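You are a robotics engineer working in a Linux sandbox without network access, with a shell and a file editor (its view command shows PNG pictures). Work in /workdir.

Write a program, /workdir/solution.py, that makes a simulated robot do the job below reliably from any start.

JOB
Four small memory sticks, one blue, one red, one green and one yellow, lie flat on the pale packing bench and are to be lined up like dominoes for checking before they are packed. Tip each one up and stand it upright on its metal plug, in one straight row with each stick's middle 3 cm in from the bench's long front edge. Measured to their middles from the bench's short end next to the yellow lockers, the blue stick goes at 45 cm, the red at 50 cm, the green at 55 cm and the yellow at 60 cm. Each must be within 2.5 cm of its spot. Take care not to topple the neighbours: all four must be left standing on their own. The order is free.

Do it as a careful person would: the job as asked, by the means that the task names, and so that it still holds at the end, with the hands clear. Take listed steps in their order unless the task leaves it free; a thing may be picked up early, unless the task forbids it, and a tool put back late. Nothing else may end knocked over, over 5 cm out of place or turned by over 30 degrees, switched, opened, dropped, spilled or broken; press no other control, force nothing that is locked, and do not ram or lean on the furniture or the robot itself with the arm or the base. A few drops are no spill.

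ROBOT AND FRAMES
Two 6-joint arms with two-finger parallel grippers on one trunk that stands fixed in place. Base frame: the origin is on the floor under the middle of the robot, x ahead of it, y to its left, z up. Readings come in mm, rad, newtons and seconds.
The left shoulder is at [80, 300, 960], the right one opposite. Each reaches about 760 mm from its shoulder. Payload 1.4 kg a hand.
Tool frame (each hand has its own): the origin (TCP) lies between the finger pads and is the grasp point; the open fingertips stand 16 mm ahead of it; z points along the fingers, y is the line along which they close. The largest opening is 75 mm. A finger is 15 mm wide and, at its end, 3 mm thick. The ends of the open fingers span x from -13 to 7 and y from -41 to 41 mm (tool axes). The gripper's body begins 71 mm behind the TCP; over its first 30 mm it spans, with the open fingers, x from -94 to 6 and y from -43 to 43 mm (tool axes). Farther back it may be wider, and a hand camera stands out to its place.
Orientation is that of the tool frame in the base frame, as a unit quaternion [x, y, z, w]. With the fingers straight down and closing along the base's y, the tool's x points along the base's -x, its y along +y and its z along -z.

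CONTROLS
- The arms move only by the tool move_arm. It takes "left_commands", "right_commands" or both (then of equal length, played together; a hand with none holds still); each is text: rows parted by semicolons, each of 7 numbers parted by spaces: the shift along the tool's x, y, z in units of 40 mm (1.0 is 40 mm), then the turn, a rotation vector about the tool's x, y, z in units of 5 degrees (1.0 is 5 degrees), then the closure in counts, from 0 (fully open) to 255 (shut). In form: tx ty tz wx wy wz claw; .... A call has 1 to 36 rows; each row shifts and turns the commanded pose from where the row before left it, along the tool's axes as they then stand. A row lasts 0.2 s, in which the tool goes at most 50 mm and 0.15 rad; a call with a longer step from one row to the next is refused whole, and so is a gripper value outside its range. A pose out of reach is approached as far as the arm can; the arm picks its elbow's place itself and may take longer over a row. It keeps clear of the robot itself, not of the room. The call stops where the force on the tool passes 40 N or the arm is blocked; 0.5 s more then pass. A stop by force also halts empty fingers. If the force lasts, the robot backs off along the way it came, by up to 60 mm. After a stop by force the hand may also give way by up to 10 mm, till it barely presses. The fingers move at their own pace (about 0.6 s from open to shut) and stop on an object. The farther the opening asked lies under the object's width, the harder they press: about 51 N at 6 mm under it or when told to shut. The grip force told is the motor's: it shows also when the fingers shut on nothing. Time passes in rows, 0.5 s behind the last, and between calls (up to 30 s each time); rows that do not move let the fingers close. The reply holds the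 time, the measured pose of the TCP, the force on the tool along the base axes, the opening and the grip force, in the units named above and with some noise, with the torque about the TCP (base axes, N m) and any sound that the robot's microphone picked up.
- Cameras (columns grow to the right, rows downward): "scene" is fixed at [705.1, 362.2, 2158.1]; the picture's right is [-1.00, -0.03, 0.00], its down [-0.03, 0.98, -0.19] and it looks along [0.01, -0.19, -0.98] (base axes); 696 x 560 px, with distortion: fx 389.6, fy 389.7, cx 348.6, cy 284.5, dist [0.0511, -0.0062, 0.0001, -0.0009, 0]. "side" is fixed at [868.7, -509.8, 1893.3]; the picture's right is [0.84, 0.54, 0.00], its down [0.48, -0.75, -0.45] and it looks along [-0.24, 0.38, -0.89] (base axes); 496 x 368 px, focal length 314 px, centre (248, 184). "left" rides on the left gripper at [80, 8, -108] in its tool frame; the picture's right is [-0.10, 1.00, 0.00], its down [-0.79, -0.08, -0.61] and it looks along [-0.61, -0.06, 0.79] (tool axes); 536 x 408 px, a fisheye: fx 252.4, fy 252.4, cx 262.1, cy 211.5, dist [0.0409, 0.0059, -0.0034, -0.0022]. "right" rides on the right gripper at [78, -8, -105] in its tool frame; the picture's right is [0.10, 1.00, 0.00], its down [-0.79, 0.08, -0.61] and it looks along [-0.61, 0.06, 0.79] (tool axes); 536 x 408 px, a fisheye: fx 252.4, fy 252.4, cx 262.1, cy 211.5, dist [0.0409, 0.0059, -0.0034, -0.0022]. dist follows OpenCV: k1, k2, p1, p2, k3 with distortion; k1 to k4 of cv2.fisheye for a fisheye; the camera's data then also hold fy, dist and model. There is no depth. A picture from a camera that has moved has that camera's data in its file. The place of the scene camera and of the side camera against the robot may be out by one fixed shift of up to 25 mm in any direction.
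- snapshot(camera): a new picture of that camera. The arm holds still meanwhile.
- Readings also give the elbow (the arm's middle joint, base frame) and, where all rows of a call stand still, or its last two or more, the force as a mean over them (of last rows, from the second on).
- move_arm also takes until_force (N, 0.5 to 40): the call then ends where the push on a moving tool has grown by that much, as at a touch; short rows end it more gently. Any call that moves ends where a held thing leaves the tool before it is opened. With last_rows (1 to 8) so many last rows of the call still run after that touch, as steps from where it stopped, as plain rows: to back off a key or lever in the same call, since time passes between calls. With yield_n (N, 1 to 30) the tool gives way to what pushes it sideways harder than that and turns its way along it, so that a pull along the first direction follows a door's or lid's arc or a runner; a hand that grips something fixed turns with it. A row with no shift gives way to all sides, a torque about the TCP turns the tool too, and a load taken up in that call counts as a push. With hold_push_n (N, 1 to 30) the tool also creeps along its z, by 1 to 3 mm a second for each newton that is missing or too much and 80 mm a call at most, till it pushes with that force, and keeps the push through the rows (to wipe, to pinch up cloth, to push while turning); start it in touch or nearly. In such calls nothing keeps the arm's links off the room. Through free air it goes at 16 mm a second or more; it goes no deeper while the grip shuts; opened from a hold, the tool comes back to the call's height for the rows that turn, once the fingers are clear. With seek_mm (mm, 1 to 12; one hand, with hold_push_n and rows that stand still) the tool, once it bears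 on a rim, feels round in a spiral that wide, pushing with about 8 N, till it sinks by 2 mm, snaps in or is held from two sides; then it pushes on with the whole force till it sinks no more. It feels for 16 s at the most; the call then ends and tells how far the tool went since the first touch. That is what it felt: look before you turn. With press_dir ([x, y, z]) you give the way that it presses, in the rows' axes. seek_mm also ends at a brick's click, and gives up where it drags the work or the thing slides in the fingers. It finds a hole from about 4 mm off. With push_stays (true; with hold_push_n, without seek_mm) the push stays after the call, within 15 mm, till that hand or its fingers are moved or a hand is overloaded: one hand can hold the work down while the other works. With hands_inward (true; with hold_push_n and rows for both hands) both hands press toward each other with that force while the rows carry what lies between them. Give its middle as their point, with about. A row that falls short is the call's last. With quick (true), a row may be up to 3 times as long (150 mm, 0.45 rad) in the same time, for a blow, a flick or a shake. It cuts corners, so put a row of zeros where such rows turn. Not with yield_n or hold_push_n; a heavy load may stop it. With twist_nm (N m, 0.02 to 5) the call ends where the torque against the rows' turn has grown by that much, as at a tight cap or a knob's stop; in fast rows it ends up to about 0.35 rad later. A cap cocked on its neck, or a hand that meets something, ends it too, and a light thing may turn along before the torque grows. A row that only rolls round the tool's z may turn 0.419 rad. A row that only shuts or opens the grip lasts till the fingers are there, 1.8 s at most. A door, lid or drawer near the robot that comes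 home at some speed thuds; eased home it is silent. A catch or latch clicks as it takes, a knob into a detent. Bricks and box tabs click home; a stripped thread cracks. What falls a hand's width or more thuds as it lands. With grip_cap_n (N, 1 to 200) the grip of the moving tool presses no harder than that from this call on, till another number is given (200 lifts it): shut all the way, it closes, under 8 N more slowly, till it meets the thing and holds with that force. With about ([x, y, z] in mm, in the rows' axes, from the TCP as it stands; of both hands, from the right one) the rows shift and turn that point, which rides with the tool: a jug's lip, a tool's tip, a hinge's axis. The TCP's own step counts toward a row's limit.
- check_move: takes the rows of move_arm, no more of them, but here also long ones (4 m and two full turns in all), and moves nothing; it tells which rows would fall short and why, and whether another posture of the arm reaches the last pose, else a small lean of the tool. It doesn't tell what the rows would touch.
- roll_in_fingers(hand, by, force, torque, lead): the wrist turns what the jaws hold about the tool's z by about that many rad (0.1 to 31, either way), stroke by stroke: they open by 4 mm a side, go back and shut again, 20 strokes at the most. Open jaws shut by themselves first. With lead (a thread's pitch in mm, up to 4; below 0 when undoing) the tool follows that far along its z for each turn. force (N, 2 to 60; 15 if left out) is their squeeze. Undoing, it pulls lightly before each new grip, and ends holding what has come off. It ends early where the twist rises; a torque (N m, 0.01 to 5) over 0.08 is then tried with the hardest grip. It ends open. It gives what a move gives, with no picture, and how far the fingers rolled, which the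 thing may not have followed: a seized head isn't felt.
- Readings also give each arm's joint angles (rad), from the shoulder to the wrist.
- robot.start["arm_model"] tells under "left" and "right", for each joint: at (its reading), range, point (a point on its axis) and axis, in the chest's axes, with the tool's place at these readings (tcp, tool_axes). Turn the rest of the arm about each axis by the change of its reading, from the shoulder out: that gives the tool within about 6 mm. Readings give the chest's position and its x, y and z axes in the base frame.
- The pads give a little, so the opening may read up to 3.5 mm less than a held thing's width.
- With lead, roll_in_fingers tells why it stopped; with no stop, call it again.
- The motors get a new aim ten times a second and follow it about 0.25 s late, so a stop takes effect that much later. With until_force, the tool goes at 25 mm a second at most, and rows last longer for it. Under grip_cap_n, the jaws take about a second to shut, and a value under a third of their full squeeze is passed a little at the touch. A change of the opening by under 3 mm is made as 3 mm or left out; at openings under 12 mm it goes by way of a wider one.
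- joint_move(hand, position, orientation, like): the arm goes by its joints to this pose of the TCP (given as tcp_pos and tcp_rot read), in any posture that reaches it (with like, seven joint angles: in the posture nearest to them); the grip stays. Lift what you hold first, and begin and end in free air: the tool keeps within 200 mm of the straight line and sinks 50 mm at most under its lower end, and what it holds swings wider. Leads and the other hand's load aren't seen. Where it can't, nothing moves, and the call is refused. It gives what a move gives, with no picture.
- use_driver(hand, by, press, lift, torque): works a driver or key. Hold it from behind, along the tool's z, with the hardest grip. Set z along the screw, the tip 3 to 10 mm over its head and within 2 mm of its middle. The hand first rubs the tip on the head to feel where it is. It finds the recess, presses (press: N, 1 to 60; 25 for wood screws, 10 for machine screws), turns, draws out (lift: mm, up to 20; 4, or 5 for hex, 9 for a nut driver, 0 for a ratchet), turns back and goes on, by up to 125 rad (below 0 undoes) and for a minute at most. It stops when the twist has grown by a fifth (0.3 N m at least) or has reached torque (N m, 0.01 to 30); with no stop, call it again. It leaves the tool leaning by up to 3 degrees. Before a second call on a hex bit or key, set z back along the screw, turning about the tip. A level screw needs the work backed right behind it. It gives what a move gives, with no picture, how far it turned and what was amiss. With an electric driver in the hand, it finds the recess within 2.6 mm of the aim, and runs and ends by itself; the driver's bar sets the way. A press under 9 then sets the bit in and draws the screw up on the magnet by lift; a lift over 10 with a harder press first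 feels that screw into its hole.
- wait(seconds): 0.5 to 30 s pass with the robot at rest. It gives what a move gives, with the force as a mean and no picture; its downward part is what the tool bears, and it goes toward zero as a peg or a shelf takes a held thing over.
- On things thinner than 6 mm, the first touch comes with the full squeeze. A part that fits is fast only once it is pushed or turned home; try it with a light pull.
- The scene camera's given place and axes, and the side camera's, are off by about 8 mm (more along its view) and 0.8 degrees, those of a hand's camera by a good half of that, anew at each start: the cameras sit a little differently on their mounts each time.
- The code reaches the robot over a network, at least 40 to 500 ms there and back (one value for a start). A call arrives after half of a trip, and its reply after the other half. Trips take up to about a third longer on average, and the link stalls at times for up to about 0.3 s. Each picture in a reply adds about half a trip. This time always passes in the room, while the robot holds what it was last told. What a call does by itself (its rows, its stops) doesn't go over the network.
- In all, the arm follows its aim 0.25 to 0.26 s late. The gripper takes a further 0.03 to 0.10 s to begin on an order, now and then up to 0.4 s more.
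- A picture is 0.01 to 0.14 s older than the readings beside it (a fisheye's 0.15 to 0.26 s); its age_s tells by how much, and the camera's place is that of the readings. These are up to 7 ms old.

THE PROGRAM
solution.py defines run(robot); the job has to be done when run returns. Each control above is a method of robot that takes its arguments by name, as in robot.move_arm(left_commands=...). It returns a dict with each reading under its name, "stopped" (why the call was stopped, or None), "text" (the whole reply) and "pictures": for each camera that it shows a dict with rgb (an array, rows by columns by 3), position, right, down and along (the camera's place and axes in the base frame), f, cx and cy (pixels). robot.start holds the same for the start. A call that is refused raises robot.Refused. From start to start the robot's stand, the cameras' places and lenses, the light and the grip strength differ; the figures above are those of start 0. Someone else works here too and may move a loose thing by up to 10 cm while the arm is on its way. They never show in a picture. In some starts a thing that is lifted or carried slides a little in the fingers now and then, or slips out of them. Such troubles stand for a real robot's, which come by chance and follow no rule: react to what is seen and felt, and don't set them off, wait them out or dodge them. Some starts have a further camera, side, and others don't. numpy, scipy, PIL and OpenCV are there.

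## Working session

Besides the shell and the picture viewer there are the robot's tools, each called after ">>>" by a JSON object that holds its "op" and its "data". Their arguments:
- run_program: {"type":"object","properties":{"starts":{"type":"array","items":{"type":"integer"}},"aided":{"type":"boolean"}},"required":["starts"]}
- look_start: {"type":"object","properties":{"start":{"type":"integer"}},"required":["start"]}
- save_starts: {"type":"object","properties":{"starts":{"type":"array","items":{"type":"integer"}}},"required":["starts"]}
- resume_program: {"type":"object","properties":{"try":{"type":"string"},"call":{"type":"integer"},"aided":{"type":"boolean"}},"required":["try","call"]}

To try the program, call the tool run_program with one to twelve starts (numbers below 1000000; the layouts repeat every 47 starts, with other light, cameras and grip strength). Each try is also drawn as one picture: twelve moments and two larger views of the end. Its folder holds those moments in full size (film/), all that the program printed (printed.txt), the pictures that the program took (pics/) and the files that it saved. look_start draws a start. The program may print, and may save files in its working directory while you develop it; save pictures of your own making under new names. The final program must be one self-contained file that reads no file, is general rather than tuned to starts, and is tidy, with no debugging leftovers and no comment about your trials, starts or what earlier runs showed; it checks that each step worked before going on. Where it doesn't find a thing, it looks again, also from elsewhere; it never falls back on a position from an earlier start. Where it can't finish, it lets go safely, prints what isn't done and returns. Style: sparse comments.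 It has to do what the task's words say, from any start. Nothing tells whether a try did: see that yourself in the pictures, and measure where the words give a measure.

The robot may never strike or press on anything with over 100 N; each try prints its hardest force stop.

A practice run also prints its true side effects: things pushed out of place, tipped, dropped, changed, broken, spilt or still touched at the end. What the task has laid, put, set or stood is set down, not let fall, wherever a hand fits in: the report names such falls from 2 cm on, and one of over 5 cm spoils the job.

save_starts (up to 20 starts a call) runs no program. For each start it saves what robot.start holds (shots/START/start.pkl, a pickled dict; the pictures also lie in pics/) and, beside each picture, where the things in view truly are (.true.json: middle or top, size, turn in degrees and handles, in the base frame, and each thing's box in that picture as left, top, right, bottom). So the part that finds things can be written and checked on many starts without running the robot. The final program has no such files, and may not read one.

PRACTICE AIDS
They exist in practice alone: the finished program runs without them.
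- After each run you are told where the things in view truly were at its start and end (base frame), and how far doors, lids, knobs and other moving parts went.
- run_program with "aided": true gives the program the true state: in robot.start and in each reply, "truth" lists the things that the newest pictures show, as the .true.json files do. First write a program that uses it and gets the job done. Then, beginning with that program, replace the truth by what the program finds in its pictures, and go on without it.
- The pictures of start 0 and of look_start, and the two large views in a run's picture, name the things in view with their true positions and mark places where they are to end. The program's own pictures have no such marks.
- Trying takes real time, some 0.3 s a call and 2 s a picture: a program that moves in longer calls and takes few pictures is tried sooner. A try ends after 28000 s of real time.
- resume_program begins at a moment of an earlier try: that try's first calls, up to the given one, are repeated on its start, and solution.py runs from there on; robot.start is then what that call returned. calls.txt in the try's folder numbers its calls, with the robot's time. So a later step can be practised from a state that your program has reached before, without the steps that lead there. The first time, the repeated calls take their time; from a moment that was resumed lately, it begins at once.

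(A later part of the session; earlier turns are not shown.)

```bash
cd /workdir/dev; cat arm.py; cat est.py
```

```text
class Arm:
    """One arm, driven by true poses of its tool."""

    def __init__(self, robot, name):
        self.robot, self.name, self.calibration = robot, name, Calibration()
        self.chain = Chain(robot.start, name)
        self.read(robot.start)
        self.aim = self.state.p, self.state.R
        self.drag = np.array([-DRAG, DRAG])
        self.opening, self.mount = WIDEST, None
        self.colour = self.held = None

    def read(self, reply):
        p, R = np.array(reply[self.name + "_tcp_pos"], float), Rot.from_quat(reply[self.name + "_tcp_rot"]).as_matrix()
        self.state = self.chain.state(self.chain.solve(p, R, np.array(reply[self.name + "_joint angles"])[JOINTS])[0])
        self.state.p, self.state.R, self.state.width = p, R, reply[self.name + "_gripper_width"]
        self.state.name = self.name  #D
        self.state.force = np.array(reply[self.name + "_force"])  #D

    @property
    def pose(self):
        return self.calibration.tool(self.state)

    @property
    def span(self):
        return max(self.state.width, self.opening)

    def reading_for(self, pose):
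        """The reading that goes with this true pose, and the room left to the joints' limits (below 0: out of reach)."""
        q, reading = self.chain.at, (pose[0] - self.calibration.x[12:], pose[1])
        for _ in range(3):
            q, miss = self.chain.solve(*reading, q)
            if miss > 60:
                break
            state = self.chain.state(q)
            p, R = self.calibration.tool(state)
            reading = pose[0] + state.p - p, state.R @ R.T @ pose[1]
        return reading, self.chain.room(q) if miss < 1 else -miss / 100

    def reaches(self, *poses, room=0.08):
        return all(self.reading_for(pose)[1] >= room for pose in poses)

    def nearest(self, pose):
        """This pose, drawn in towards the shoulder as far as its reach asks."""
        inward = unit((self.chain.points[0] + self.calibration.x[12:] - pose[0]) * [1, 1, 0])
        return next(filter(self.reaches, ((pose[0] + by * inward, pose[1]) for by in range(0, 200, 15))), pose)

    def send(self, aims):
        rows = []
        for p, R in aims:
            parts = int(1 + max(np.linalg.norm(p - self.aim[0]) / 45, angle_between(R, self.aim[1]) / 0.14))
            shift, spin = (p - self.aim[0]) / parts, rotvec(self.aim[1].T @ R) / parts
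            for _ in range(parts):
                rows.append(np.r_[self.aim[1].T @ shift / 40, np.degrees(spin) / 5])
                self.aim = self.aim[0] + shift, self.aim[1] @ rot(spin)
        claw = round(255 * (1 - self.opening / WIDEST))
        for first in range(0, len(rows), 36):
            text = ";".join(" ".join(f"{v:.5f}" for v in row) + f" {claw}" for row in rows[first:first + 36])
            reply = self.robot.move_arm(**{self.name + "_commands": text})
            self.read(reply)
            if reply["stopped"] or "out of reach" in reply["text"]:
                self.aim = self.state.p, self.state.R
                raise Trouble(f"the {self.name} arm was held up ({reply['stopped'] or 'out of reach'})")

    def follow(self, readings, step):
        """Pass through these readings, with each joint's aim as far ahead as friction holds it back."""
        start = q = self.state.q
        lead, aims = self.drag.mean(0), []
        for a, b in zip([(self.state.p, self.state.R)] + readings, readings):
            for reading in between(a, b, step):
                last, (q, miss) = q, self.chain.solve(*reading, q)
                if miss > 10:
                    raise Trouble(f"the {self.name} arm cannot reach there")
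                lead = np.clip(lead + (q - last) * DRAG / 0.003, *self.drag)
                aims.append(self.chain.state(q + lead))
        self.send([(aim.p, aim.R) for aim in aims])
        if np.abs(q - start).max() > 0.15:
            self.drag += 0.15 * np.clip(q - self.state.q, -0.008, 0.008) * (self.drag == lead)
            self.drag = np.clip(self.drag, [-2 * DRAG, 0.2 * DRAG], [-0.2 * DRAG, 2 * DRAG])

    def go(self, *poses, close=None, step=28.0):
        """Pass through these true poses; with close, try a few times more to meet the last within so many mm."""
        readings = [self.reading_for(pose)[0] for pose in poses]
        goal = readings[-1]
        self.follow(readings, step)
        _ = -1  #D
        for _ in range(3 if close else 0):
            if np.linalg.norm(goal[0] - self.state.p) < close and angle_between(goal[1], self.state.R) < close / 150:
                break
            self.follow([goal], step)
        note(f"   {self.name} go", self.pose[0], "miss", self.state.p - goal[0], np.degrees(rotvec(self.state.R @ goal[1].T)), "tries", _)  #D

    def grip(self, opening):
        self.opening = opening
        self.send([self.aim] * 2)
        return self.state.width

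    def snapshot(self):
        """A picture taken while the arm stands still."""
        usual = self.mount
        for attempt in range(5):
            if attempt or self.mount is None:
                self.read(self.robot.wait(seconds=1.5 if self.mount is None else 0.5))
            view = View(self.robot.snapshot(camera=self.name)["pictures"][self.name])
            mount = within((self.state.p, self.state.R), (view.pos, view.axes))
            if usual is None or np.linalg.norm(mount[0] - usual[0]) < 0.7:
                break
            note("   moving", mount[0] - usual[0])  #D
            usual = mount if attempt else usual
        self.mount = mount
        view.state, view.mount, view.calibration = self.state, mount, self.calibration
        return view


class Calibration:
    """Turns an arm's readings into true poses. Unknowns: six joint offsets, the camera's shift and turn, the arm's place."""

    def __init__(self):
        self.spread = np.array([0.035] * 6 + [5.0] * 3 + [0.008] * 3 + [3000.0] * 3)
        self.prior, self.x = np.zeros((2, 15))
        self.facts = []

    def start_from(self, other):
        """Both arms sit on one trunk, so the other's place is a good guess."""
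        self.prior[12:] = self.x[12:] = other.x[12:]
        self.spread[12:] = 25, 3, 25

    def add(self, view, kind, slopes, misses, sigma):
        """Take in a measurement. Those of one kind from like postures share their faults, and count as one."""
        self.facts.append((kind, view.state.q, np.column_stack([slopes, misses + slopes @ self.x]) / np.reshape(sigma, (-1, 1))))
        kinds, postures, blocks = zip(*self.facts)
        alike = (np.array(kinds) == np.array(kinds)[:, None]) * np.exp(-cdist(postures, postures, "sqeuclidean") / 0.08)
        share = np.repeat(1 / alike.sum(1), [len(block) for block in blocks])
        slopes, values = np.vstack(blocks)[:, :-1], np.vstack(blocks)[:, -1]
        for soft in (1000, 20, 8, 4, 2, 2, 2):
            weighted = slopes.T * share / (1 + ((values - slopes @ self.x) / soft)**2)
            info = weighted @ slopes + np.diag(self.spread**-2)
            self.x = np.linalg.solve(info, weighted @ values + self.prior / self.spread**2)
        self.place(view)

    @staticmethod
    def slopes_at(state):
        """How the hand's camera shifts and turns with each unknown."""
        shift, turn = np.zeros((2, 3, 15))
        shift[:, :6] = np.cross(state.joint_axes, state.p + state.R @ CAMERA - state.joint_points).T
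        turn[:, :6] = state.joint_axes.T
        shift[:, 6:9] = turn[:, 9:12] = state.R
        shift[:, 12:] = np.eye(3)
        return shift, turn

    def tool(self, state):
        return (state.p + self.x[:6] @ np.cross(state.joint_axes, state.p - state.joint_points) + self.x[12:],
                rot(self.x[:6] @ state.joint_axes) @ state.R)

    def place(self, view):
        view.pos, view.axes = ride(self.tool(view.state), (view.mount[0] + self.x[6:9], rot(self.x[9:12]) @ view.mount[1]))

    def use_room(self, view):
        self.place(view)
        view.edges = straight_edges(view, dark_parts(view))
        if len(view.edges) >= 6:
            axes, cov = room_axes(view, view.edges)
            variance, ways = np.linalg.eigh(cov)
            slopes, misses = self.slopes_at(view.state)[1], rotvec(axes @ view.axes.T)
            self.add(view, "room", ways.T @ slopes, ways.T @ misses, np.sqrt(variance + 0.003**2))

    def use_fingertips(self, view):
        grey = view.rgb.astype(np.float32).mean(2)
        tips = FINGERTIP + np.outer([-1, 1], [0, view.state.width / 2 + FINGERTIP_OUT, 0])

        def pixels(mount):
            return view.pixel((tips - view.mount[0] - mount[:3]) @ rot(mount[3:]) @ view.mount[1]).ravel()

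        seen = [find_tip(grey, guess) for guess in pixels(self.x[6:12]).reshape(2, 2)]
        if any(tip is None for tip in seen):
            return
        for sigma in (3.0, 0.4):
            mount, slopes = self.x[6:12], np.zeros((4, 15))
            slopes[:, 6:12] = np.column_stack([(pixels(mount + h) - pixels(mount)) / 1e-4 for h in np.eye(6) * 1e-4])
            self.add(view, f"tips {sigma}", slopes, np.ravel(seen) - pixels(mount), sigma)

    def use_point(self, view, kind, local, ways, distances, sigma):
        """A point seen at local, in the camera's axes, truly lies this far from the bench's corner along each way."""
        (shift, turn), offset, ways = self.slopes_at(view.state), view.axes @ local, np.atleast_2d(ways)
        self.add(view, kind, ways @ (shift + np.cross(turn.T, offset).T), distances - ways @ (view.pos + offset), sigma)

    def use_rim(self, view, across, low, high, least=40):
        """Find the bench top's front (across=0) or end (across=1): the innermost long edge between low and high."""
        found = []
        for edge in view.edges:
            way = view.axes @ edge["rays"].mean(0)
            if edge["axis"] == 1 - across and edge.get("fits") and way[2] < -0.1:
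                point = view.pos - way * view.pos[2] / way[2]
                if low < point[across] < high and np.linalg.norm(point - view.pos) < 600 and (across == 0 or point[0] > 0):
                    found.append((np.arctan2(way[across], -way[2]), edge["count"]))
        if not found:
            return False
        angles, counts = np.array(found).T
        apart = np.abs(angles - angles[:, None])
        lengths = (apart < 0.006) @ counts
        if lengths.max() < least:
            return False
        inner = np.where(lengths >= least, angles, -np.inf).argmax()
        distance = view.pos[2] / np.cos(angles[inner])
        same = apart[np.where(apart[inner] * distance < 1.5 * CHAMFER, lengths, 0).argmax()] < 0.006
        angle = np.average(angles[same], weights=counts[same])
        normal = np.cos(angle) * np.eye(3)[across] + np.sin(angle) * UP
        sight = np.sin(angle) * np.eye(3)[across] - np.cos(angle) * UP
        self.use_point(view, f"rim {across}", distance * sight @ view.axes, normal,
                       CHAMFER * (normal[1] if across else -normal[2]), 0.7 + 0.003 * distance)
        return True
```

```bash
cd /workdir/dev; cat vis.py; cat build.sh final.sh
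```

```text
class View:
    """One picture with its lens; axes holds right, down and along as columns."""

    def __init__(self, pic):
        self.rgb = np.asarray(pic["rgb"])
        self.pos = np.array(pic["position"], float)
        self.axes = Rot.from_matrix(np.column_stack([pic["right"], pic["down"], pic["along"]])).as_matrix()
        self.focal = np.array([pic["f"], pic.get("fy", pic["f"])], float)
        self.centre = np.array([pic["cx"], pic["cy"]], float)
        self.fisheye = pic.get("model") == "fisheye"
        self.dist = np.zeros(5)
        given = pic.get("dist")
        if given is not None:
            self.dist[:len(given)] = given

    @property
    def pose(self):
        return self.pos, self.axes

    def _bend(self, t):
        k = self.dist
        return t * (1 + t**2 * (k[0] + t**2 * (k[1] + t**2 * (k[2] + t**2 * k[3]))))

    def _warp(self, xy):
        k1, k2, p1, p2, k3 = self.dist
        x, y = xy[..., 0], xy[..., 1]
        r = x * x + y * y
        g = 1 + r * (k1 + r * (k2 + r * k3))
        return np.stack([x * g + 2 * p1 * x * y + p2 * (r + 2 * x * x),
                         y * g + p1 * (r + 2 * y * y) + 2 * p2 * x * y], -1)

    def pixel(self, local):
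        local = np.asarray(local, float)
        if self.fisheye:
            r = np.hypot(local[..., 0], local[..., 1]) + 1e-9
            xy = local[..., :2] * (self._bend(np.minimum(np.arctan2(r, local[..., 2]), 1.6)) / r)[..., None]
        else:
            xy = self._warp(local[..., :2] / np.maximum(local[..., 2:], 1e-6))
        return xy * self.focal + self.centre

    def ray(self, px):
        seen = (np.asarray(px, float) - self.centre) / self.focal
        if self.fisheye:
            r = np.hypot(seen[..., 0], seen[..., 1]) + 1e-9
            t = r.copy()
            for _ in range(8):
                t = t + r - self._bend(t)
            return np.concatenate([seen * (np.sin(t) / r)[..., None], np.cos(t)[..., None]], -1)
        xy = seen.copy()
        for _ in range(8):
            xy = xy + seen - self._warp(xy)
        v = np.concatenate([xy, np.ones_like(xy[..., :1])], -1)
        return v / np.linalg.norm(v, axis=-1, keepdims=True)

    def project(self, points):
        return self.pixel((np.asarray(points, float) - self.pos) @ self.axes)


def sample(img, px):
    px = np.asarray(px)
    return ndimage.map_coordinates(img, [px[..., 1], px[..., 0]], order=1, mode="nearest")


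def edge_points(view, skip=None):
    grey = cv2.GaussianBlur(np.sqrt(view.rgb.astype(np.float32).mean(2) * 255), (0, 0), 1.1)
    gx, gy = cv2.Scharr(grey, cv2.CV_32F, 1, 0) / 32, cv2.Scharr(grey, cv2.CV_32F, 0, 1) / 32
    mag = np.hypot(gx, gy)
    low = max(1.0, 2.5 * np.median(mag))
    thin = cv2.Canny((gx * 64).astype(np.int16), (gy * 64).astype(np.int16), 64 * low, 100 * low, L2gradient=True) > 0
    thin[:3] = thin[-3:] = thin[:, :3] = thin[:, -3:] = False
    if skip is not None:
        thin &= ~skip
    rows, cols = np.nonzero(thin)
    px = np.column_stack([cols, rows]).astype(float)
    across = np.column_stack([gx[thin], gy[thin]]) / mag[thin][:, None]
    a, b, c = sample(mag, px - across), mag[thin], sample(mag, px + across)
    px += across * np.clip(0.5 * (a - c) / np.minimum(a - 2 * b + c, -1e-6), -0.7, 0.7)[:, None]
    return rows, cols, px, across


def straight_edges(view, skip=None, shortest=14):
    """Straight edges that may run along an axis of the room, as bundles of rays."""
    rows, cols, px, across = edge_points(view, skip)
    rays = view.ray(px)
    normal = np.cross(rays, view.ray(px + across[:, ::-1] * [1, -1]))
    normal /= np.linalg.norm(normal, axis=1, keepdims=True)
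    f, found = view.focal[0], []
    for k, axis in enumerate(view.axes):
        side = np.cross(rays, axis)
        agree = (normal * side).sum(1) / np.linalg.norm(side, axis=1)
        for sign in (1, -1):
            use = np.nonzero(sign * agree > np.cos(0.35))[0]
            mask = np.zeros(view.rgb.shape[:2], np.uint8)
            mask[rows[use], cols[use]] = 1
            label = cv2.connectedComponents(mask, connectivity=8)[1][rows[use], cols[use]]
            todo = [use[label == i] for i in np.nonzero(np.bincount(label) >= shortest)[0]]
            while todo:
                part = todo.pop()
                if len(part) < shortest:
                    continue
                n, t, m = np.linalg.eigh(rays[part].T @ rays[part])[1].T
                along, off = rays[part] @ t, rays[part] @ n * f
                if off.std() < 0.3:
                    found.append(dict(axis=k, n=n, t=t, m=m, rays=rays[part], px=px[part], count=len(part),
                                      spread=along.std(), noise=max(off.std(), 0.12) / f))
                else:
                    order = part[np.argsort(along)]
                    todo += [order[:len(order) // 2], order[len(order) // 2:]]
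    return found


def room_axes(view, edges, prior=0.06):
    """Camera axes that best line the edges up with the room, and the covariance of that turn."""
    kind = np.array([e["axis"] for e in edges])
    n, t, m = (np.array([e[k] for e in edges]) for k in "ntm")
    count, spread, noise = (np.array([e[k] for e in edges]) for k in ("count", "spread", "noise"))
    d = view.axes[kind]
    sigma = np.sqrt(6 * noise**2 / count * ((d * m).sum(1)**2 + ((d * t).sum(1) / spread)**2) + 0.0015**2)
    slope = np.cross(n @ view.axes.T, np.eye(3)[kind])
    miss = (n * d).sum(1)
    weight = np.sqrt(count)
    picks = np.random.default_rng(0).choice(len(edges), (3000, 3), p=count / count.sum())
    lhs, rhs = slope[picks], -miss[picks]
    turns = np.linalg.solve(lhs.transpose(0, 2, 1) @ lhs + 1e-4 * np.eye(3), lhs.transpose(0, 2, 1) @ rhs[..., None])[..., 0]
    off = (miss + turns @ slope.T) / np.hypot(sigma, 0.003)
    score = np.exp(-off**2 / 2) @ weight - 2 * ((turns / prior)**2).sum(1)
    turn = turns[score.argmax()]
    for _ in range(12):
        axes = rot(turn) @ view.axes
        miss = (n * axes[kind]).sum(1)
        slope = np.cross(n @ axes.T, np.eye(3)[kind])
        w = 1 / (1 + (miss / sigma / 2.5)**2)**2 / sigma**2
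        info = slope.T @ (slope * w[:, None]) + np.eye(3) / prior**2
        turn = rotvec(rot(-np.linalg.solve(info, slope.T @ (w * miss) + turn / prior**2)) @ rot(turn))
    for e, m_, s_ in zip(edges, miss, sigma):
        e["fits"] = abs(m_) < 3 * s_
    return rot(turn) @ view.axes, np.linalg.inv(info)


def dark_parts(view, grow=4):
    """Where the hands and other large, dark and colourless things are."""
    if not hasattr(view, "dark"):
        rgb = cv2.GaussianBlur(view.rgb, (0, 0), 1).astype(np.float32)
        value = rgb.max(2)
        dark = (value < 0.33 * np.percentile(value, 90)) & (value - rgb.min(2) < 8 + 0.35 * value)
        dark = cv2.morphologyEx(dark.astype(np.uint8), cv2.MORPH_OPEN, np.ones((3, 3), np.uint8))
        _, label, stats, _ = cv2.connectedComponentsWithStats(dark)
        view.dark = ((label > 0) & (stats[label, 4] > 700)).astype(np.uint8)
    return cv2.dilate(view.dark, np.ones((2 * grow + 1,) * 2, np.uint8)) > 0


def find_tip(grey, guess):
    """Pixel of the end of the dark finger that points up the picture near guess."""
    x, y = np.round(guess).astype(int)
    left, top = x - 34, y - 34
    patch = cv2.GaussianBlur(grey[top:y + 50, left:x + 35], (0, 0), 0.8)
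    rows, cols = np.mgrid[-8:15, -12:13]
    inside = (rows > 2) & (np.abs(cols) < 1 + 0.2 * rows)
    outside = (rows < -1) & (np.hypot(rows, cols) < 8) | (rows >= -1) & (rows < 6) & (np.abs(cols) > 6 + 0.8 * rows)
    level = np.log(patch + 10)
    score = (ndimage.minimum_filter(level, footprint=np.pad(outside, ((6, 0), (0, 0))))
             - ndimage.maximum_filter(level, footprint=np.pad(inside, ((6, 0), (0, 0)))))[:68]
    r, c = np.unravel_index(score.argmax(), score.shape)
    if score[r, c] < 0.12:
        return None
    r, c = r + top, c + left
    zoom = 8
    patch = cv2.GaussianBlur(grey, (0, 0), 0.6)[r - 8:r + 12, c - 10:c + 11]
    fine = cv2.resize(patch, None, fx=zoom, fy=zoom, interpolation=cv2.INTER_CUBIC)
    label = ndimage.label(fine < (np.median(grey[r + 5:r + 11, c - 1:c + 2]) + np.median(grey[r - 7:r - 3, c - 4:c + 5])) / 2)[0]
    rows, cols = np.nonzero(label == label[16 * zoom, 10 * zoom])
    end = rows < rows.min() + 3 * zoom
    return np.array([c - 10 + (cols[end].mean() + 0.5) / zoom - 0.5, r - 8 + rows.min() / zoom - 0.5])


def balanced(view):
    """The picture with its colour cast taken out and the bench's brightness near 1."""
    if not hasattr(view, "even"):
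        rgb = cv2.GaussianBlur(view.rgb.astype(np.float32), (0, 0), 0.6)
        flat = rgb[::3, ::3].reshape(-1, 3)
        high = flat.max(1)
        pale = flat[(high > 90) & (high < 245) & (flat.min(1) > 0.62 * high)]
        cast = np.median(pale / pale.mean(1, keepdims=True), 0) if len(pale) > 50 else 1.0
        view.even = (rgb / cast / np.percentile(flat.mean(1), 92)).astype(np.float32)
    return view.even


def has_hue(rgb, colour, slack=0):
    middle, span = HUES[colour]
    return np.abs((cv2.cvtColor(rgb, cv2.COLOR_RGB2HSV)[..., 0] - middle + 180) % 360 - 180) <= span + slack


def tint_of(rgb, colour):
    return np.minimum(rgb @ TINTS[colour] / (rgb.max(2) + 0.05), has_hue(rgb, colour, 10))


def blobs(view, colour, least=12):
    """Pixels of each patch of this colour."""
    _, sat, value = cv2.split(cv2.cvtColor(balanced(view), cv2.COLOR_RGB2HSV))
    dullest = 0.13 if colour == "yellow" else 0.06
    strength = np.minimum(sat / PALEST[colour], value * sat / dullest) * has_hue(balanced(view), colour)
    count, label, stats, _ = cv2.connectedComponentsWithStats((strength > 0.7).astype(np.uint8))
    vivid = np.bincount(label[strength > 1], minlength=count)
    return [np.argwhere(label == i)[:, ::-1].astype(float) for i in range(1, count)
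            if stats[i, 4] >= least and vivid[i] > 0.2 * stats[i, 4]]


def shows_at(view, colour, point):
    return any(np.linalg.norm(blob.mean(0) - view.project(point)) < 15 for blob in blobs(view, colour))


def hull_of(view, points):
    return cv2.convexHull(view.project(points).astype(np.float32))


def outline(view, centre, axes):
    """Points round the coloured body as the camera sees it, in the stick's axes: place, outward way, way along the rim."""
    eye = (view.pos - centre) @ axes
    rays = ROUNDED_BODY - eye
    plane = np.linalg.svd(eye[None])[2][1:]
    image = rays @ plane.T / (rays @ eye)[:, None] * (eye @ eye)
    ring = ROUNDED_BODY[cv2.convexHull(image.astype(np.float32), returnPoints=False).ravel()]
    sides = np.roll(ring, -1, 0) - ring
    ends = np.cumsum(np.linalg.norm(sides @ plane.T, axis=1))
    at = np.arange(0, ends[-1], 1.3 * np.linalg.norm(eye) / view.focal[0])
    k = np.searchsorted(ends, at, side="right")
    points = ring[k] + sides[k] * (1 - (ends[k] - at) / np.diff(ends, prepend=0)[k])[:, None]
    ways = sides[k] / np.linalg.norm(sides[k], axis=1, keepdims=True)
    outs = np.cross(ways, points - eye)
    outs /= np.linalg.norm(outs, axis=1, keepdims=True) * np.sign((outs * points).sum(1))[:, None]
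    return points, outs, ways


def trace(view, colour, centre, axes, reach):
    """Rays to where the colour really ends near the expected outline, leaving out what fingers or plug hide."""
    points, outs, ways = outline(view, centre, axes)
    px = view.project(centre + points @ axes.T)
    across = view.project(centre + (points + outs) @ axes.T) - px
    across /= np.linalg.norm(across, axis=1, keepdims=True)
    hidden = np.zeros(len(px), bool)
    if (view.pos - centre) @ axes[:, 0] > BODY[0] / 2:
        plug = hull_of(view, centre + PLUG_CORNERS @ axes.T)
        hidden = np.array([cv2.pointPolygonTest(plug, tuple(p), True) > -1 for p in px]) & (outs[:, 0] > 0.3)
        hidden &= abs(unit(view.pos - centre) @ axes[:, 0]) > 0.3
    steps = np.arange(-reach - 3, reach + 3.1, 0.5)
    spots = px[:, None] + across[:, None] * steps[:, None]
    rgb = np.stack([sample(balanced(view)[..., k], spots) for k in range(3)], -1)
    tint, value = tint_of(rgb, colour), rgb.max(2)
    murky = value < 0.4 * np.median(value[tint >= min(0.3, tint.max())])
    tint = ndimage.gaussian_filter1d(tint * ~murky, 1.0, axis=1, mode="nearest")
    rise = ndimage.gaussian_filter1d(rgb @ LACKS[colour], 1.2, axis=1, order=1, mode="nearest")
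    vivid = max(0.2, np.percentile(tint.max(1), 80))
    inside = np.maximum(tint / vivid, (murky | (value < 0.25)) & (outs[:, :1] < -0.8))
    fade = np.zeros_like(tint)
    fade[:, 6:-6] = inside[:, :-12] - tint[:, 10:-2] / vivid - 0.3
    best = (np.maximum(rise, 0) * np.maximum(fade, 0) * np.exp(-(steps / reach)**2 / 2))[:, 6:-6].argmax(1) + 6
    each = np.arange(len(px))
    for _ in range(2):
        best = np.clip(best + np.argmax([rise[each, best + k] for k in (-1, 0, 1)], 0) - 1, 6, len(steps) - 7)
    a, b, c = (rise[each, best + k] for k in (-1, 0, 1))
    px = px + across * (steps[best] + 0.25 * np.clip((a - c) / np.minimum(a - 2 * b + c, -1e-9), -1, 1))[:, None]
    hidden |= (value[each, best + 6] < 0.3) | (sample(view.dark, spots[each, best + 6]) > 0)
    good = ~hidden & (b >= np.maximum(a, c)) & (b > 0.008) & (fade[each, best] > 0) & (tint[each, best + 6] < 0.25)
    return points[good], outs[good], ways[good], view.ray(px[good]) @ view.axes.T, int((good | ~hidden & ~murky.any(1)).sum())


def fit_stick(view, colour, start, shift, turn, expected=None):
    """Fit the body's outline. shift and turn say how far, in the stick's axes, it may be from the expected pose."""
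    (centre, axes), (centre0, axes0) = start, expected or start
    prior = np.diag(np.r_[np.broadcast_to(shift, 3), turn, 0.08]**-2)
    x = np.r_[(centre - centre0) @ axes0, rotvec(axes0.T @ axes), 0]
    dark_parts(view)
    for reach in (8, 6, 4, 3, 2):
        centre, axes = centre0 + axes0 @ x[:3], axes0 @ rot(x[3:6])
        if not 30 < (centre - view.pos) @ view.axes[:, 2] < 700:
            return None
        points, outs, ways, rays, open_count = trace(view, colour, centre, axes, reach)
        if len(points) < 10:
            return None
        gain = view.focal[0] / np.linalg.norm(centre - view.pos)

        def misses(x):
            a = axes0 @ rot(x[3:6])
            k = np.cross(ways @ a.T, rays)
            k /= np.linalg.norm(k, axis=1, keepdims=True) * np.sign((k * (outs @ a.T)).sum(1))[:, None]
            return ((view.pos - centre0 - axes0 @ x[:3] - points @ a.T) * k).sum(1) * gain + EDGE_BIAS + x[6]

        for _ in range(4):
            miss = misses(x)
            slope = np.column_stack([(misses(x + h) - miss) / 1e-4 for h in np.eye(7) * 1e-4])
            w = 1 / (1 + (miss / (0.3 * reach))**2) / 0.5**2
            info = slope.T @ (slope * w[:, None]) + prior
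            x = x - np.linalg.solve(info, slope.T @ (w * miss) + prior @ x)
    count = int((np.abs(misses(x)) < 1).sum())
    return dict(centre=centre0 + axes0 @ x[:3], axes=axes0 @ rot(x[3:6]), cov=np.linalg.inv(info),
                count=count, share=count / open_count)


def plug_signs(view, colour, centre, axes):
    """Evidence, for or against, of a plug at this end: crisp edges along its outline, and a notch in the colour."""
    rgb = balanced(view)
    rim, plug, body = np.zeros((3,) + rgb.shape[:2], np.uint8)
    shape = hull_of(view, centre + PLUG_CORNERS @ axes.T).round().astype(np.int32)
    cv2.polylines(rim, [shape], True, 1)
    cv2.fillConvexPoly(plug, shape, 1)
    cv2.fillConvexPoly(body, hull_of(view, centre + ROUNDED_BODY @ axes.T).round().astype(np.int32), 1)
    around = ((cv2.dilate(body, np.ones((5, 5), np.uint8)) == 0) & ~dark_parts(view, grow=3)).astype(np.float32)
    level = np.log(rgb.mean(2) + 0.1) * around
    fine, coarse = (cv2.GaussianBlur(level, (0, 0), blur) / (cv2.GaussianBlur(around, (0, 0), blur) + 1e-6) for blur in (0.8, 3))
    inner = cv2.erode(around, np.ones((3, 3), np.uint8))
    crisp = cv2.dilate(np.hypot(*np.gradient(fine - coarse)) * inner, np.ones((3, 3), np.uint8))
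    signs = (np.minimum(crisp[rim * inner > 0], 0.04) - 0.015).sum()
    if (view.pos - centre) @ axes[:, 0] > BODY[0] / 2:
        tint = tint_of(rgb, colour)
        signs += 0.02 * np.clip(1 - 2 * tint[plug * body > 0] / np.median(tint[body > 0]), -1, 1).sum()
    return signs


def match_blob(view, blob, choices):
    """Of these orientations, the one and the place at which the body best covers the blob, and how badly."""
    extent = (blob @ COMPASS.T).max(0) + 0.3
    way = view.axes @ view.ray(blob.mean(0))
    results = []
    for axes in choices:
        centre = view.pos + way * view.focal[0] * 20 / np.sqrt(len(blob))
        for _ in range(2):
            middle = view.project(centre)
            model = ((view.project(centre + ROUNDED_BODY @ axes.T) - middle) @ COMPASS.T).max(0)
            terms = np.column_stack([COMPASS, model])
            x = np.linalg.lstsq(terms, extent, rcond=None)[0]
            centre = view.pos + view.axes @ view.ray(x[:2]) * np.linalg.norm(centre - view.pos) / max(x[2], 0.2)
        results.append((np.std(terms @ x - extent) / np.sqrt(len(blob)), centre, axes))
    return min(results, key=lambda r: r[0])


def rest_height(axes):
    return -(STICK_CORNERS @ axes[2]).min()


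def resting_sticks(view, colour, rest, level_known, known=None):
    """Sticks of this colour that rest in this way; known is the pose in which this one was seen before."""
    found, spin = [], np.abs(rest[2])
    for blob in blobs(view, colour, 60):
        if len(blob) > 6000 or blob.min() < 3 or (blob.max(0) > np.array(view.rgb.shape[1::-1]) - 4).any():
            continue
        badness, centre, axes = match_blob(view, blob, [yawed(a) @ rest for a in np.arange(18) * np.pi / 18])
        if badness > 0.08 or centre[2] > view.pos[2] - 20:
            continue
        if level_known and abs(centre[2] - rest_height(rest)) > 6 + 0.2 * view.pos[2]:
            continue
        fits = [fit_stick(view, colour, (centre, yawed(turn) @ axes), 40, 0.003 + 0.3 * spin) for turn in (0, np.pi)]
        fits = [dict(fit, badness=badness, plug=plug_signs(view, colour, fit["centre"], fit["axes"]))
                for fit in fits if fit and fit["share"] > 0.6]
        for fit in fits:
            if known and np.linalg.norm(fit["centre"] - known[0]) < 12 and fit["axes"][:, 0] @ known[1][:, 0] > 0.95:
                fit["plug"] += 0.4
        if fits and max(fit["plug"] for fit in fits) > 0.25:
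            found.append(max(fits, key=lambda fit: fit["plug"]))
            found[-1]["all"] = [round(float(fit["plug"]), 2) for fit in fits]  #D
    if known and not found and np.abs(known[1][2]) @ spin > 0.9 and np.linalg.norm(known[0] - view.pos) < 200:
        fit = fit_stick(view, colour, known, 4 - 2 * spin, 0.003 + 0.05 * spin)
        if fit and fit["share"] > 0.7 and fit["count"] > 30:
            found.append(dict(fit, badness=0))
    return found


def covering_poses(view, colour, centre, axes, reach, turns):
    """For each turn about the line of sight, the nearby place at which the body best covers its colour."""
    worth = np.where(dark_parts(view, grow=1), 0, -1).astype(np.float32)
    for blob in blobs(view, colour):
        worth[blob[:, 1].astype(int), blob[:, 0].astype(int)] = 1
    distance = np.linalg.norm(centre - view.pos)
    sight, middle = (centre - view.pos) / distance, view.project(centre)
    half, span = int(30 * view.focal[0] / distance), int(reach * view.focal[0] / distance)
    x, y = np.round(middle).astype(int)
    if not (0 <= x < worth.shape[1] and 0 <= y < worth.shape[0]):
        return
    edge = half + span
    patch = np.pad(worth, edge)[y:y + 2 * edge + 1, x:x + 2 * edge + 1]
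    rows, cols = np.ogrid[-span:span + 1, -span:span + 1]
    for turn in turns:
        turned = rot(sight * turn) @ axes
        shape = np.zeros((2 * half + 1,) * 2, np.float32)
        hull = hull_of(view, centre + ROUNDED_BODY @ turned.T) - [x - half, y - half]
        cv2.fillConvexPoly(shape, hull.round().astype(np.int32), 1)
        score = cv2.matchTemplate(patch, shape, cv2.TM_CCORR) / shape.sum() - 0.1 * np.hypot(rows, cols) / span
        r, c = np.unravel_index(score.argmax(), score.shape)
        if score[r, c] > 0.15:
            yield view.pos + view.axes @ view.ray(middle + [c - span, r - span]) * distance, turned


def find_near(view, colour, expected, shift, turn, reach=20, turns=(0,)):
    """The best fit of a stick within reach of its expected pose, or None."""
    starts = [expected, *covering_poses(view, colour, *expected, reach, turns)]
    fits = [fit_stick(view, colour, start, shift, turn, expected) for start in starts]
    view.tried = fits  #D
    fits = [fit for fit in fits if fit and fit["share"] > 0.55 and fit["count"] > 15
            and np.linalg.norm(fit["centre"] - expected[0]) < reach + 5]
    return max(fits, key=lambda fit: fit["count"] * fit["share"], default=None)
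cd /workdir/dev; cat kin.py vis.py est.py arm.py job.py dbg.py plan_tail.py > ../solution.py; python -m pyflakes ../solution.py 2>/dev/null; python -c "import ast;ast.parse(open('../solution.py').read())"
cd /workdir/dev; cat kin.py vis.py est.py arm.py job.py | grep -v '#D$' > ../solution.py; python -c "import ast;ast.parse(open('../solution.py').read())"
```

```bash
cd /workdir/dev; cat lib.py dbg.py plan_tail.py show2.py; ls ../runs | tail -30; cat t35.py t36.py
```

```text
import pickle,json,glob,os,sys
for f in ('kin.py','vis.py','est.py','arm.py','job.py'): exec(open('/workdir/dev/'+f).read())
from mont import mont
np.set_printoptions(precision=2,suppress=True,linewidth=170)
def loadpic(f):
    d=json.load(open(f[:-4]+'.json')); d['rgb']=cv2.imread(f)[...,::-1].copy(); return d
def draw_edges(v,E):
    im=v.rgb.copy()
    for e in E:
        if e.get('fits'):
            p=e['px'].round().astype(int); im[p[:,1],p[:,0]]=[(255,0,0),(0,200,0),(0,0,255)][e['axis']]
    return im
def draw_fit(v,f,zoom=5,half=45):
    c=v.project(f['centre']).round().astype(int); x0,y0=c-half
    pad=cv2.copyMakeBorder(v.rgb,200,200,200,200,cv2.BORDER_CONSTANT)
    im=cv2.resize(pad[y0+200:y0+200+2*half,x0+200:x0+200+2*half],None,fx=zoom,fy=zoom,interpolation=cv2.INTER_CUBIC)
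    P,O,W=outline(v,f['centre'],f['axes'])
    for p in v.project(f['centre']+P@f['axes'].T):
        cv2.circle(im,tuple((((p-[x0,y0])+.5)*zoom).astype(int)),1,(255,0,255),-1)
    q=((v.project(f['centre']+PLUG_CORNERS@f['axes'].T)-[x0,y0]+.5)*zoom).astype(int)
    for i in range(8):
        for j in (i|1,i|2,i|4): cv2.line(im,tuple(q[i]),tuple(q[j]),(0,255,255),1)
    return im
def yaw_of(stick):
    return np.degrees(np.arctan2(stick[1][1, 0], stick[1][0, 0])) % 360
def note(*a): print(*a)
def keep(v): pass
def keep_fit(v,f,a=None): pass
def load_run(name):
    d=sorted(glob.glob(f'/workdir/runs/{name}*'))[0]; L=pickle.load(open(d+'/log.pkl','rb'))
    files=[f for f in sorted(glob.glob(d+'/pics/*.png'),key=lambda f:int(os.path.basename(f).split('_')[0])) if not os.path.basename(f).startswith('000')]
    snaps=[i+1 for i,c in enumerate(L['calls']) if c[0]=='snapshot']; L['file']=dict(zip(snaps,files)); L['dir']=d
    L['V']={v['call']:v for v in L['views']}
    T={t['name']:t for t in L['start'].get('truth',[])}
    if 'packing bench top' in T: b=T['packing bench top']['top']; L['C0']=np.array([b[0]-300,b[1]-600,910.])
    return L
def view_of(L,call):
    v=View(loadpic(L['file'][call])); w=L['V'].get(call)
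    if w: v.state=SimpleNamespace(**w['state']); v.mount=w['mount']; v.pos=w['pos']; v.axes=w['axes']; v.x=w['x']
    return v
def truth_at(L,call,name):
    return [t for t in L['calls'][call-1][2].get('truth',[]) if name in t['name']]


import pickle, traceback, copy
np.set_printoptions(precision=1, suppress=True, linewidth=200)
CALLS, VIEWS, FITS = [], [], []
OUT = open('notes.txt', 'w', buffering=1)
def yaw_of(stick):
    return np.degrees(np.arctan2(stick[1][1, 0], stick[1][0, 0])) % 360
def note(*a):
    print(len(CALLS), *a, file=OUT)
def keep(view):
    view.call = len(CALLS)
    VIEWS.append(dict(call=len(CALLS), state=dict(vars(view.state)), mount=view.mount, pos=view.pos, axes=view.axes, x=view.calibration.x.copy()))
def keep_fit(view, fit, args=None):
    FITS.append(dict(call=view.call, pos=view.pos, cam=view.axes, centre=fit["centre"], axes=fit["axes"], args=args))
class Spy:
    def __init__(self, robot):
        self.robot, self.start, self.Refused = robot, robot.start, robot.Refused
    def __getattr__(self, name):
        def call(**kw):
            r = getattr(self.robot, name)(**kw)
            CALLS.append((name, kw, {k: ({c: {a: b for a, b in p.items() if a != "rgb"} for c, p in v.items()} if k == "pictures" else v) for k, v in r.items()}))
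            if r.get("stopped"): print(len(CALLS), "STOPPED", r["stopped"]); note("STOPPED", r["stopped"])
            for line in r["text"].split("\n"):
                if any(w in line for w in ("sound", "heard", "thud", "left the", "slip")): print(len(CALLS), "TEXT", line); note("TEXT", line)
            return r
        return call
JOB = []
_init = Job.__init__
def _new(self, robot):
    JOB.append(self); _init(self, robot)
Job.__init__ = _new
_run = run
def run(robot):
    try:
        PLAN.update(PLANS.get(round(float(np.sum(robot.start["pictures"]["scene"]["position"])), 1), {}))
        _run(Spy(robot))
    except Exception:
        print(traceback.format_exc()[-420:]); note(traceback.format_exc())
    for a in (JOB[0].right, JOB[0].left):
        c = a.calibration
        note("calib", np.degrees(c.x[:6]), c.x[6:9], c.x[12:], "res", np.percentile(np.abs(np.concatenate([[0]] + [f[2][:, -1] - f[2][:, :-1] @ c.x for f in c.facts])), [50, 80, 95, 100]), "drag", a.drag.ravel() * 1e3)
    pickle.dump(dict(calls=CALLS, views=VIEWS, fits=FITS, start={k: v for k, v in robot.start.items() if k != "pictures"}), open("log.pkl", "wb"))

import os
PLAN = {}
def mishap(job, where, arm):
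    key = (where, arm.colour)
    if key in PLAN:
        how = PLAN.pop(key)
        print("practice drop:", key, how); note("PRACTICE", key, how)
        if where == "release":
            stick = ride(arm.pose, arm.held)
            foot = stick[0] - FOOT * UP
            R = rot(np.radians(how))
            arm.go((foot + 2 * UP + R @ (arm.pose[0] - foot), R @ arm.pose[1]), step=8)
            return
        if how is not None:
            stick = ride(arm.pose, arm.held)
            arm.go(holder((stick[0] + how[:3], rot(np.radians(how[3:])) @ stick[1]), arm.held))
        arm.grip(45); arm.go(backed(arm.pose, 35)); arm.grip(0)
        raise Trouble("practice drop")
PLANS = {}
from lib import *
# RUN:call ... draws the fits, with trace points
ims=[]
for a in sys.argv[1:]:
    run,c=a.split(':'); c=int(c); L=load_run(run); v=view_of(L,c)
    for f in L['fits']:
        if f['call']==c and f.get('args'):
            v.pos,v.axes=f['pos'],f['cam']; colour,exp,d,k=f['args']
            g=find_near(v,colour,exp,*d,**k) or max([t for t in v.tried if t],key=lambda t:t['share']*t['count'])
            half=38 if np.linalg.norm(g['centre']-v.pos)>150 else 66; z=7 if half==38 else 4
            im=draw_fit(v,g,z,half)
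            P,O,W,rays,n=trace(v,colour,g['centre'],g['axes'],2)
            x0=v.project(g['centre']).round().astype(int)-half
            for p in v.pixel(rays@v.axes): cv2.circle(im,tuple((((p-x0)+.5)*z).astype(int)),2,(0,0,0),-1)
            print(a,colour,exp[1].T@(g['centre']-exp[0]),np.degrees(rotvec(exp[1].T@g['axes'])),g['count'],round(g['share'],2),[t.get('tilt') for t in truth_at(L,c,colour)])
            ims.append(cv2.resize(im,(400,400),interpolation=cv2.INTER_AREA))
mont(ims,4,'../m1.png')
016_start38
016_start39
016_start40
016_start41
016_start42
016_start43
016_start44
016_start45
016_start46
016_start47
016_start48
016_start49
017_start19
017_start20
017_start24
017_start38
018_start1000
018_start103
018_start104
018_start129
018_start2021
018_start271828
018_start31415
018_start50
018_start51
018_start52
018_start777
018_start999983
019_start104
019_start52
from lib import *
def aims_of(L,hand):
    st=L['start']; ch=Chain(st,hand); p=np.array(st[hand+'_tcp_pos'],float); R=Rot.from_quat(st[hand+'_tcp_rot']).as_matrix(); q=ch.at; out={}
    for i,(n,kw,r) in enumerate(L['calls']):
        if hand+'_tcp_pos' not in r: continue
        rows=[]
        if hand+'_commands' in kw:
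            for row in kw[hand+'_commands'].split(';'):
                v=np.array(row.split(),float); p=p+R@v[:3]*40; R=R@rot(np.radians(v[3:6]*5)); q=ch.solve(p,R,q)[0]; rows.append((p,q))
        pm=np.array(r[hand+'_tcp_pos']); Rm=Rot.from_quat(r[hand+'_tcp_rot']).as_matrix()
        qm=ch.solve(pm,Rm,np.array(r[hand+'_joint angles'])[JOINTS])[0]
        if r['stopped'] and hand+'_commands' in kw: p,R=pm,Rm
        out[i+1]=dict(name=n,rows=rows,p=p,q=q,pm=pm,qm=qm)
    return out
if __name__=='__main__':
    L=load_run(sys.argv[1]); A=aims_of(L,sys.argv[2]); last=None
    for c,a in A.items():
        if int(sys.argv[3])<=c<=int(sys.argv[4]) and (a['rows'] or a['name']=='wait'):
            print(c,a['name'][:4],len(a['rows']),'meas',a['pm'],'aim-meas',(a['p']-a['pm']).round(1),'joints aim-meas',((a['q']-a['qm'])*1e3).round(1),'moved',((a['qm']-last['qm'])*1e3).round(1))
            if len(sys.argv)>5:
                for p,q in a['rows']: print('        row',p.round(1),((q-last['qm'])*1e3).round(1))
        last=a
from lib import *
import re
R=[]
for p in sys.argv[1:]:
  for d in sorted(glob.glob(f'/workdir/runs/{p}*')):
    if not os.path.exists(d+'/log.pkl'): continue
    L=load_run(os.path.basename(d)); ch=Chain(L['start'],'left')
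    for l in open(d+'/notes.txt'):
        if 'STOPPED' in l: break
        m=re.match(r'(\d+)\s+left go \[(.*?)\] miss \[(.*?)\] \[.*?\] tries (-?\d)',l)
        if not m: continue
        c=int(m[1]); p_=np.array(m[2].split(),float); miss=np.array(m[3].split(),float); t=int(m[4]); r=L['calls'][c-1][2]
        if t>=0 and p_[1]<400 and p_[2]<70:
            q=np.array(r['left_joint angles'])[JOINTS]; qm=ch.solve(np.array(r['left_tcp_pos']),Rot.from_quat(r['left_tcp_rot']).as_matrix(),q)[0]
            R.append((q[2],qm[2],np.linalg.norm(miss),t,np.linalg.norm(ch.state(q).p-r['left_tcp_pos'])))
R=np.array(R)
for a,b in ((0,.55),(.55,.65),(.65,.75),(.75,.85),(.85,1),(1,2)):
    k=(R[:,0]>=a)&(R[:,0]<b)
    if k.any(): print(a,b,k.sum(),'model-rep %.3f'%(R[k,1]-R[k,0]).mean(),'pose err %.1f'%R[k,4].mean(),'miss',np.percentile(R[k,2],[50,90,100]).round(1),'tries',R[k,3].mean().round(2))
```

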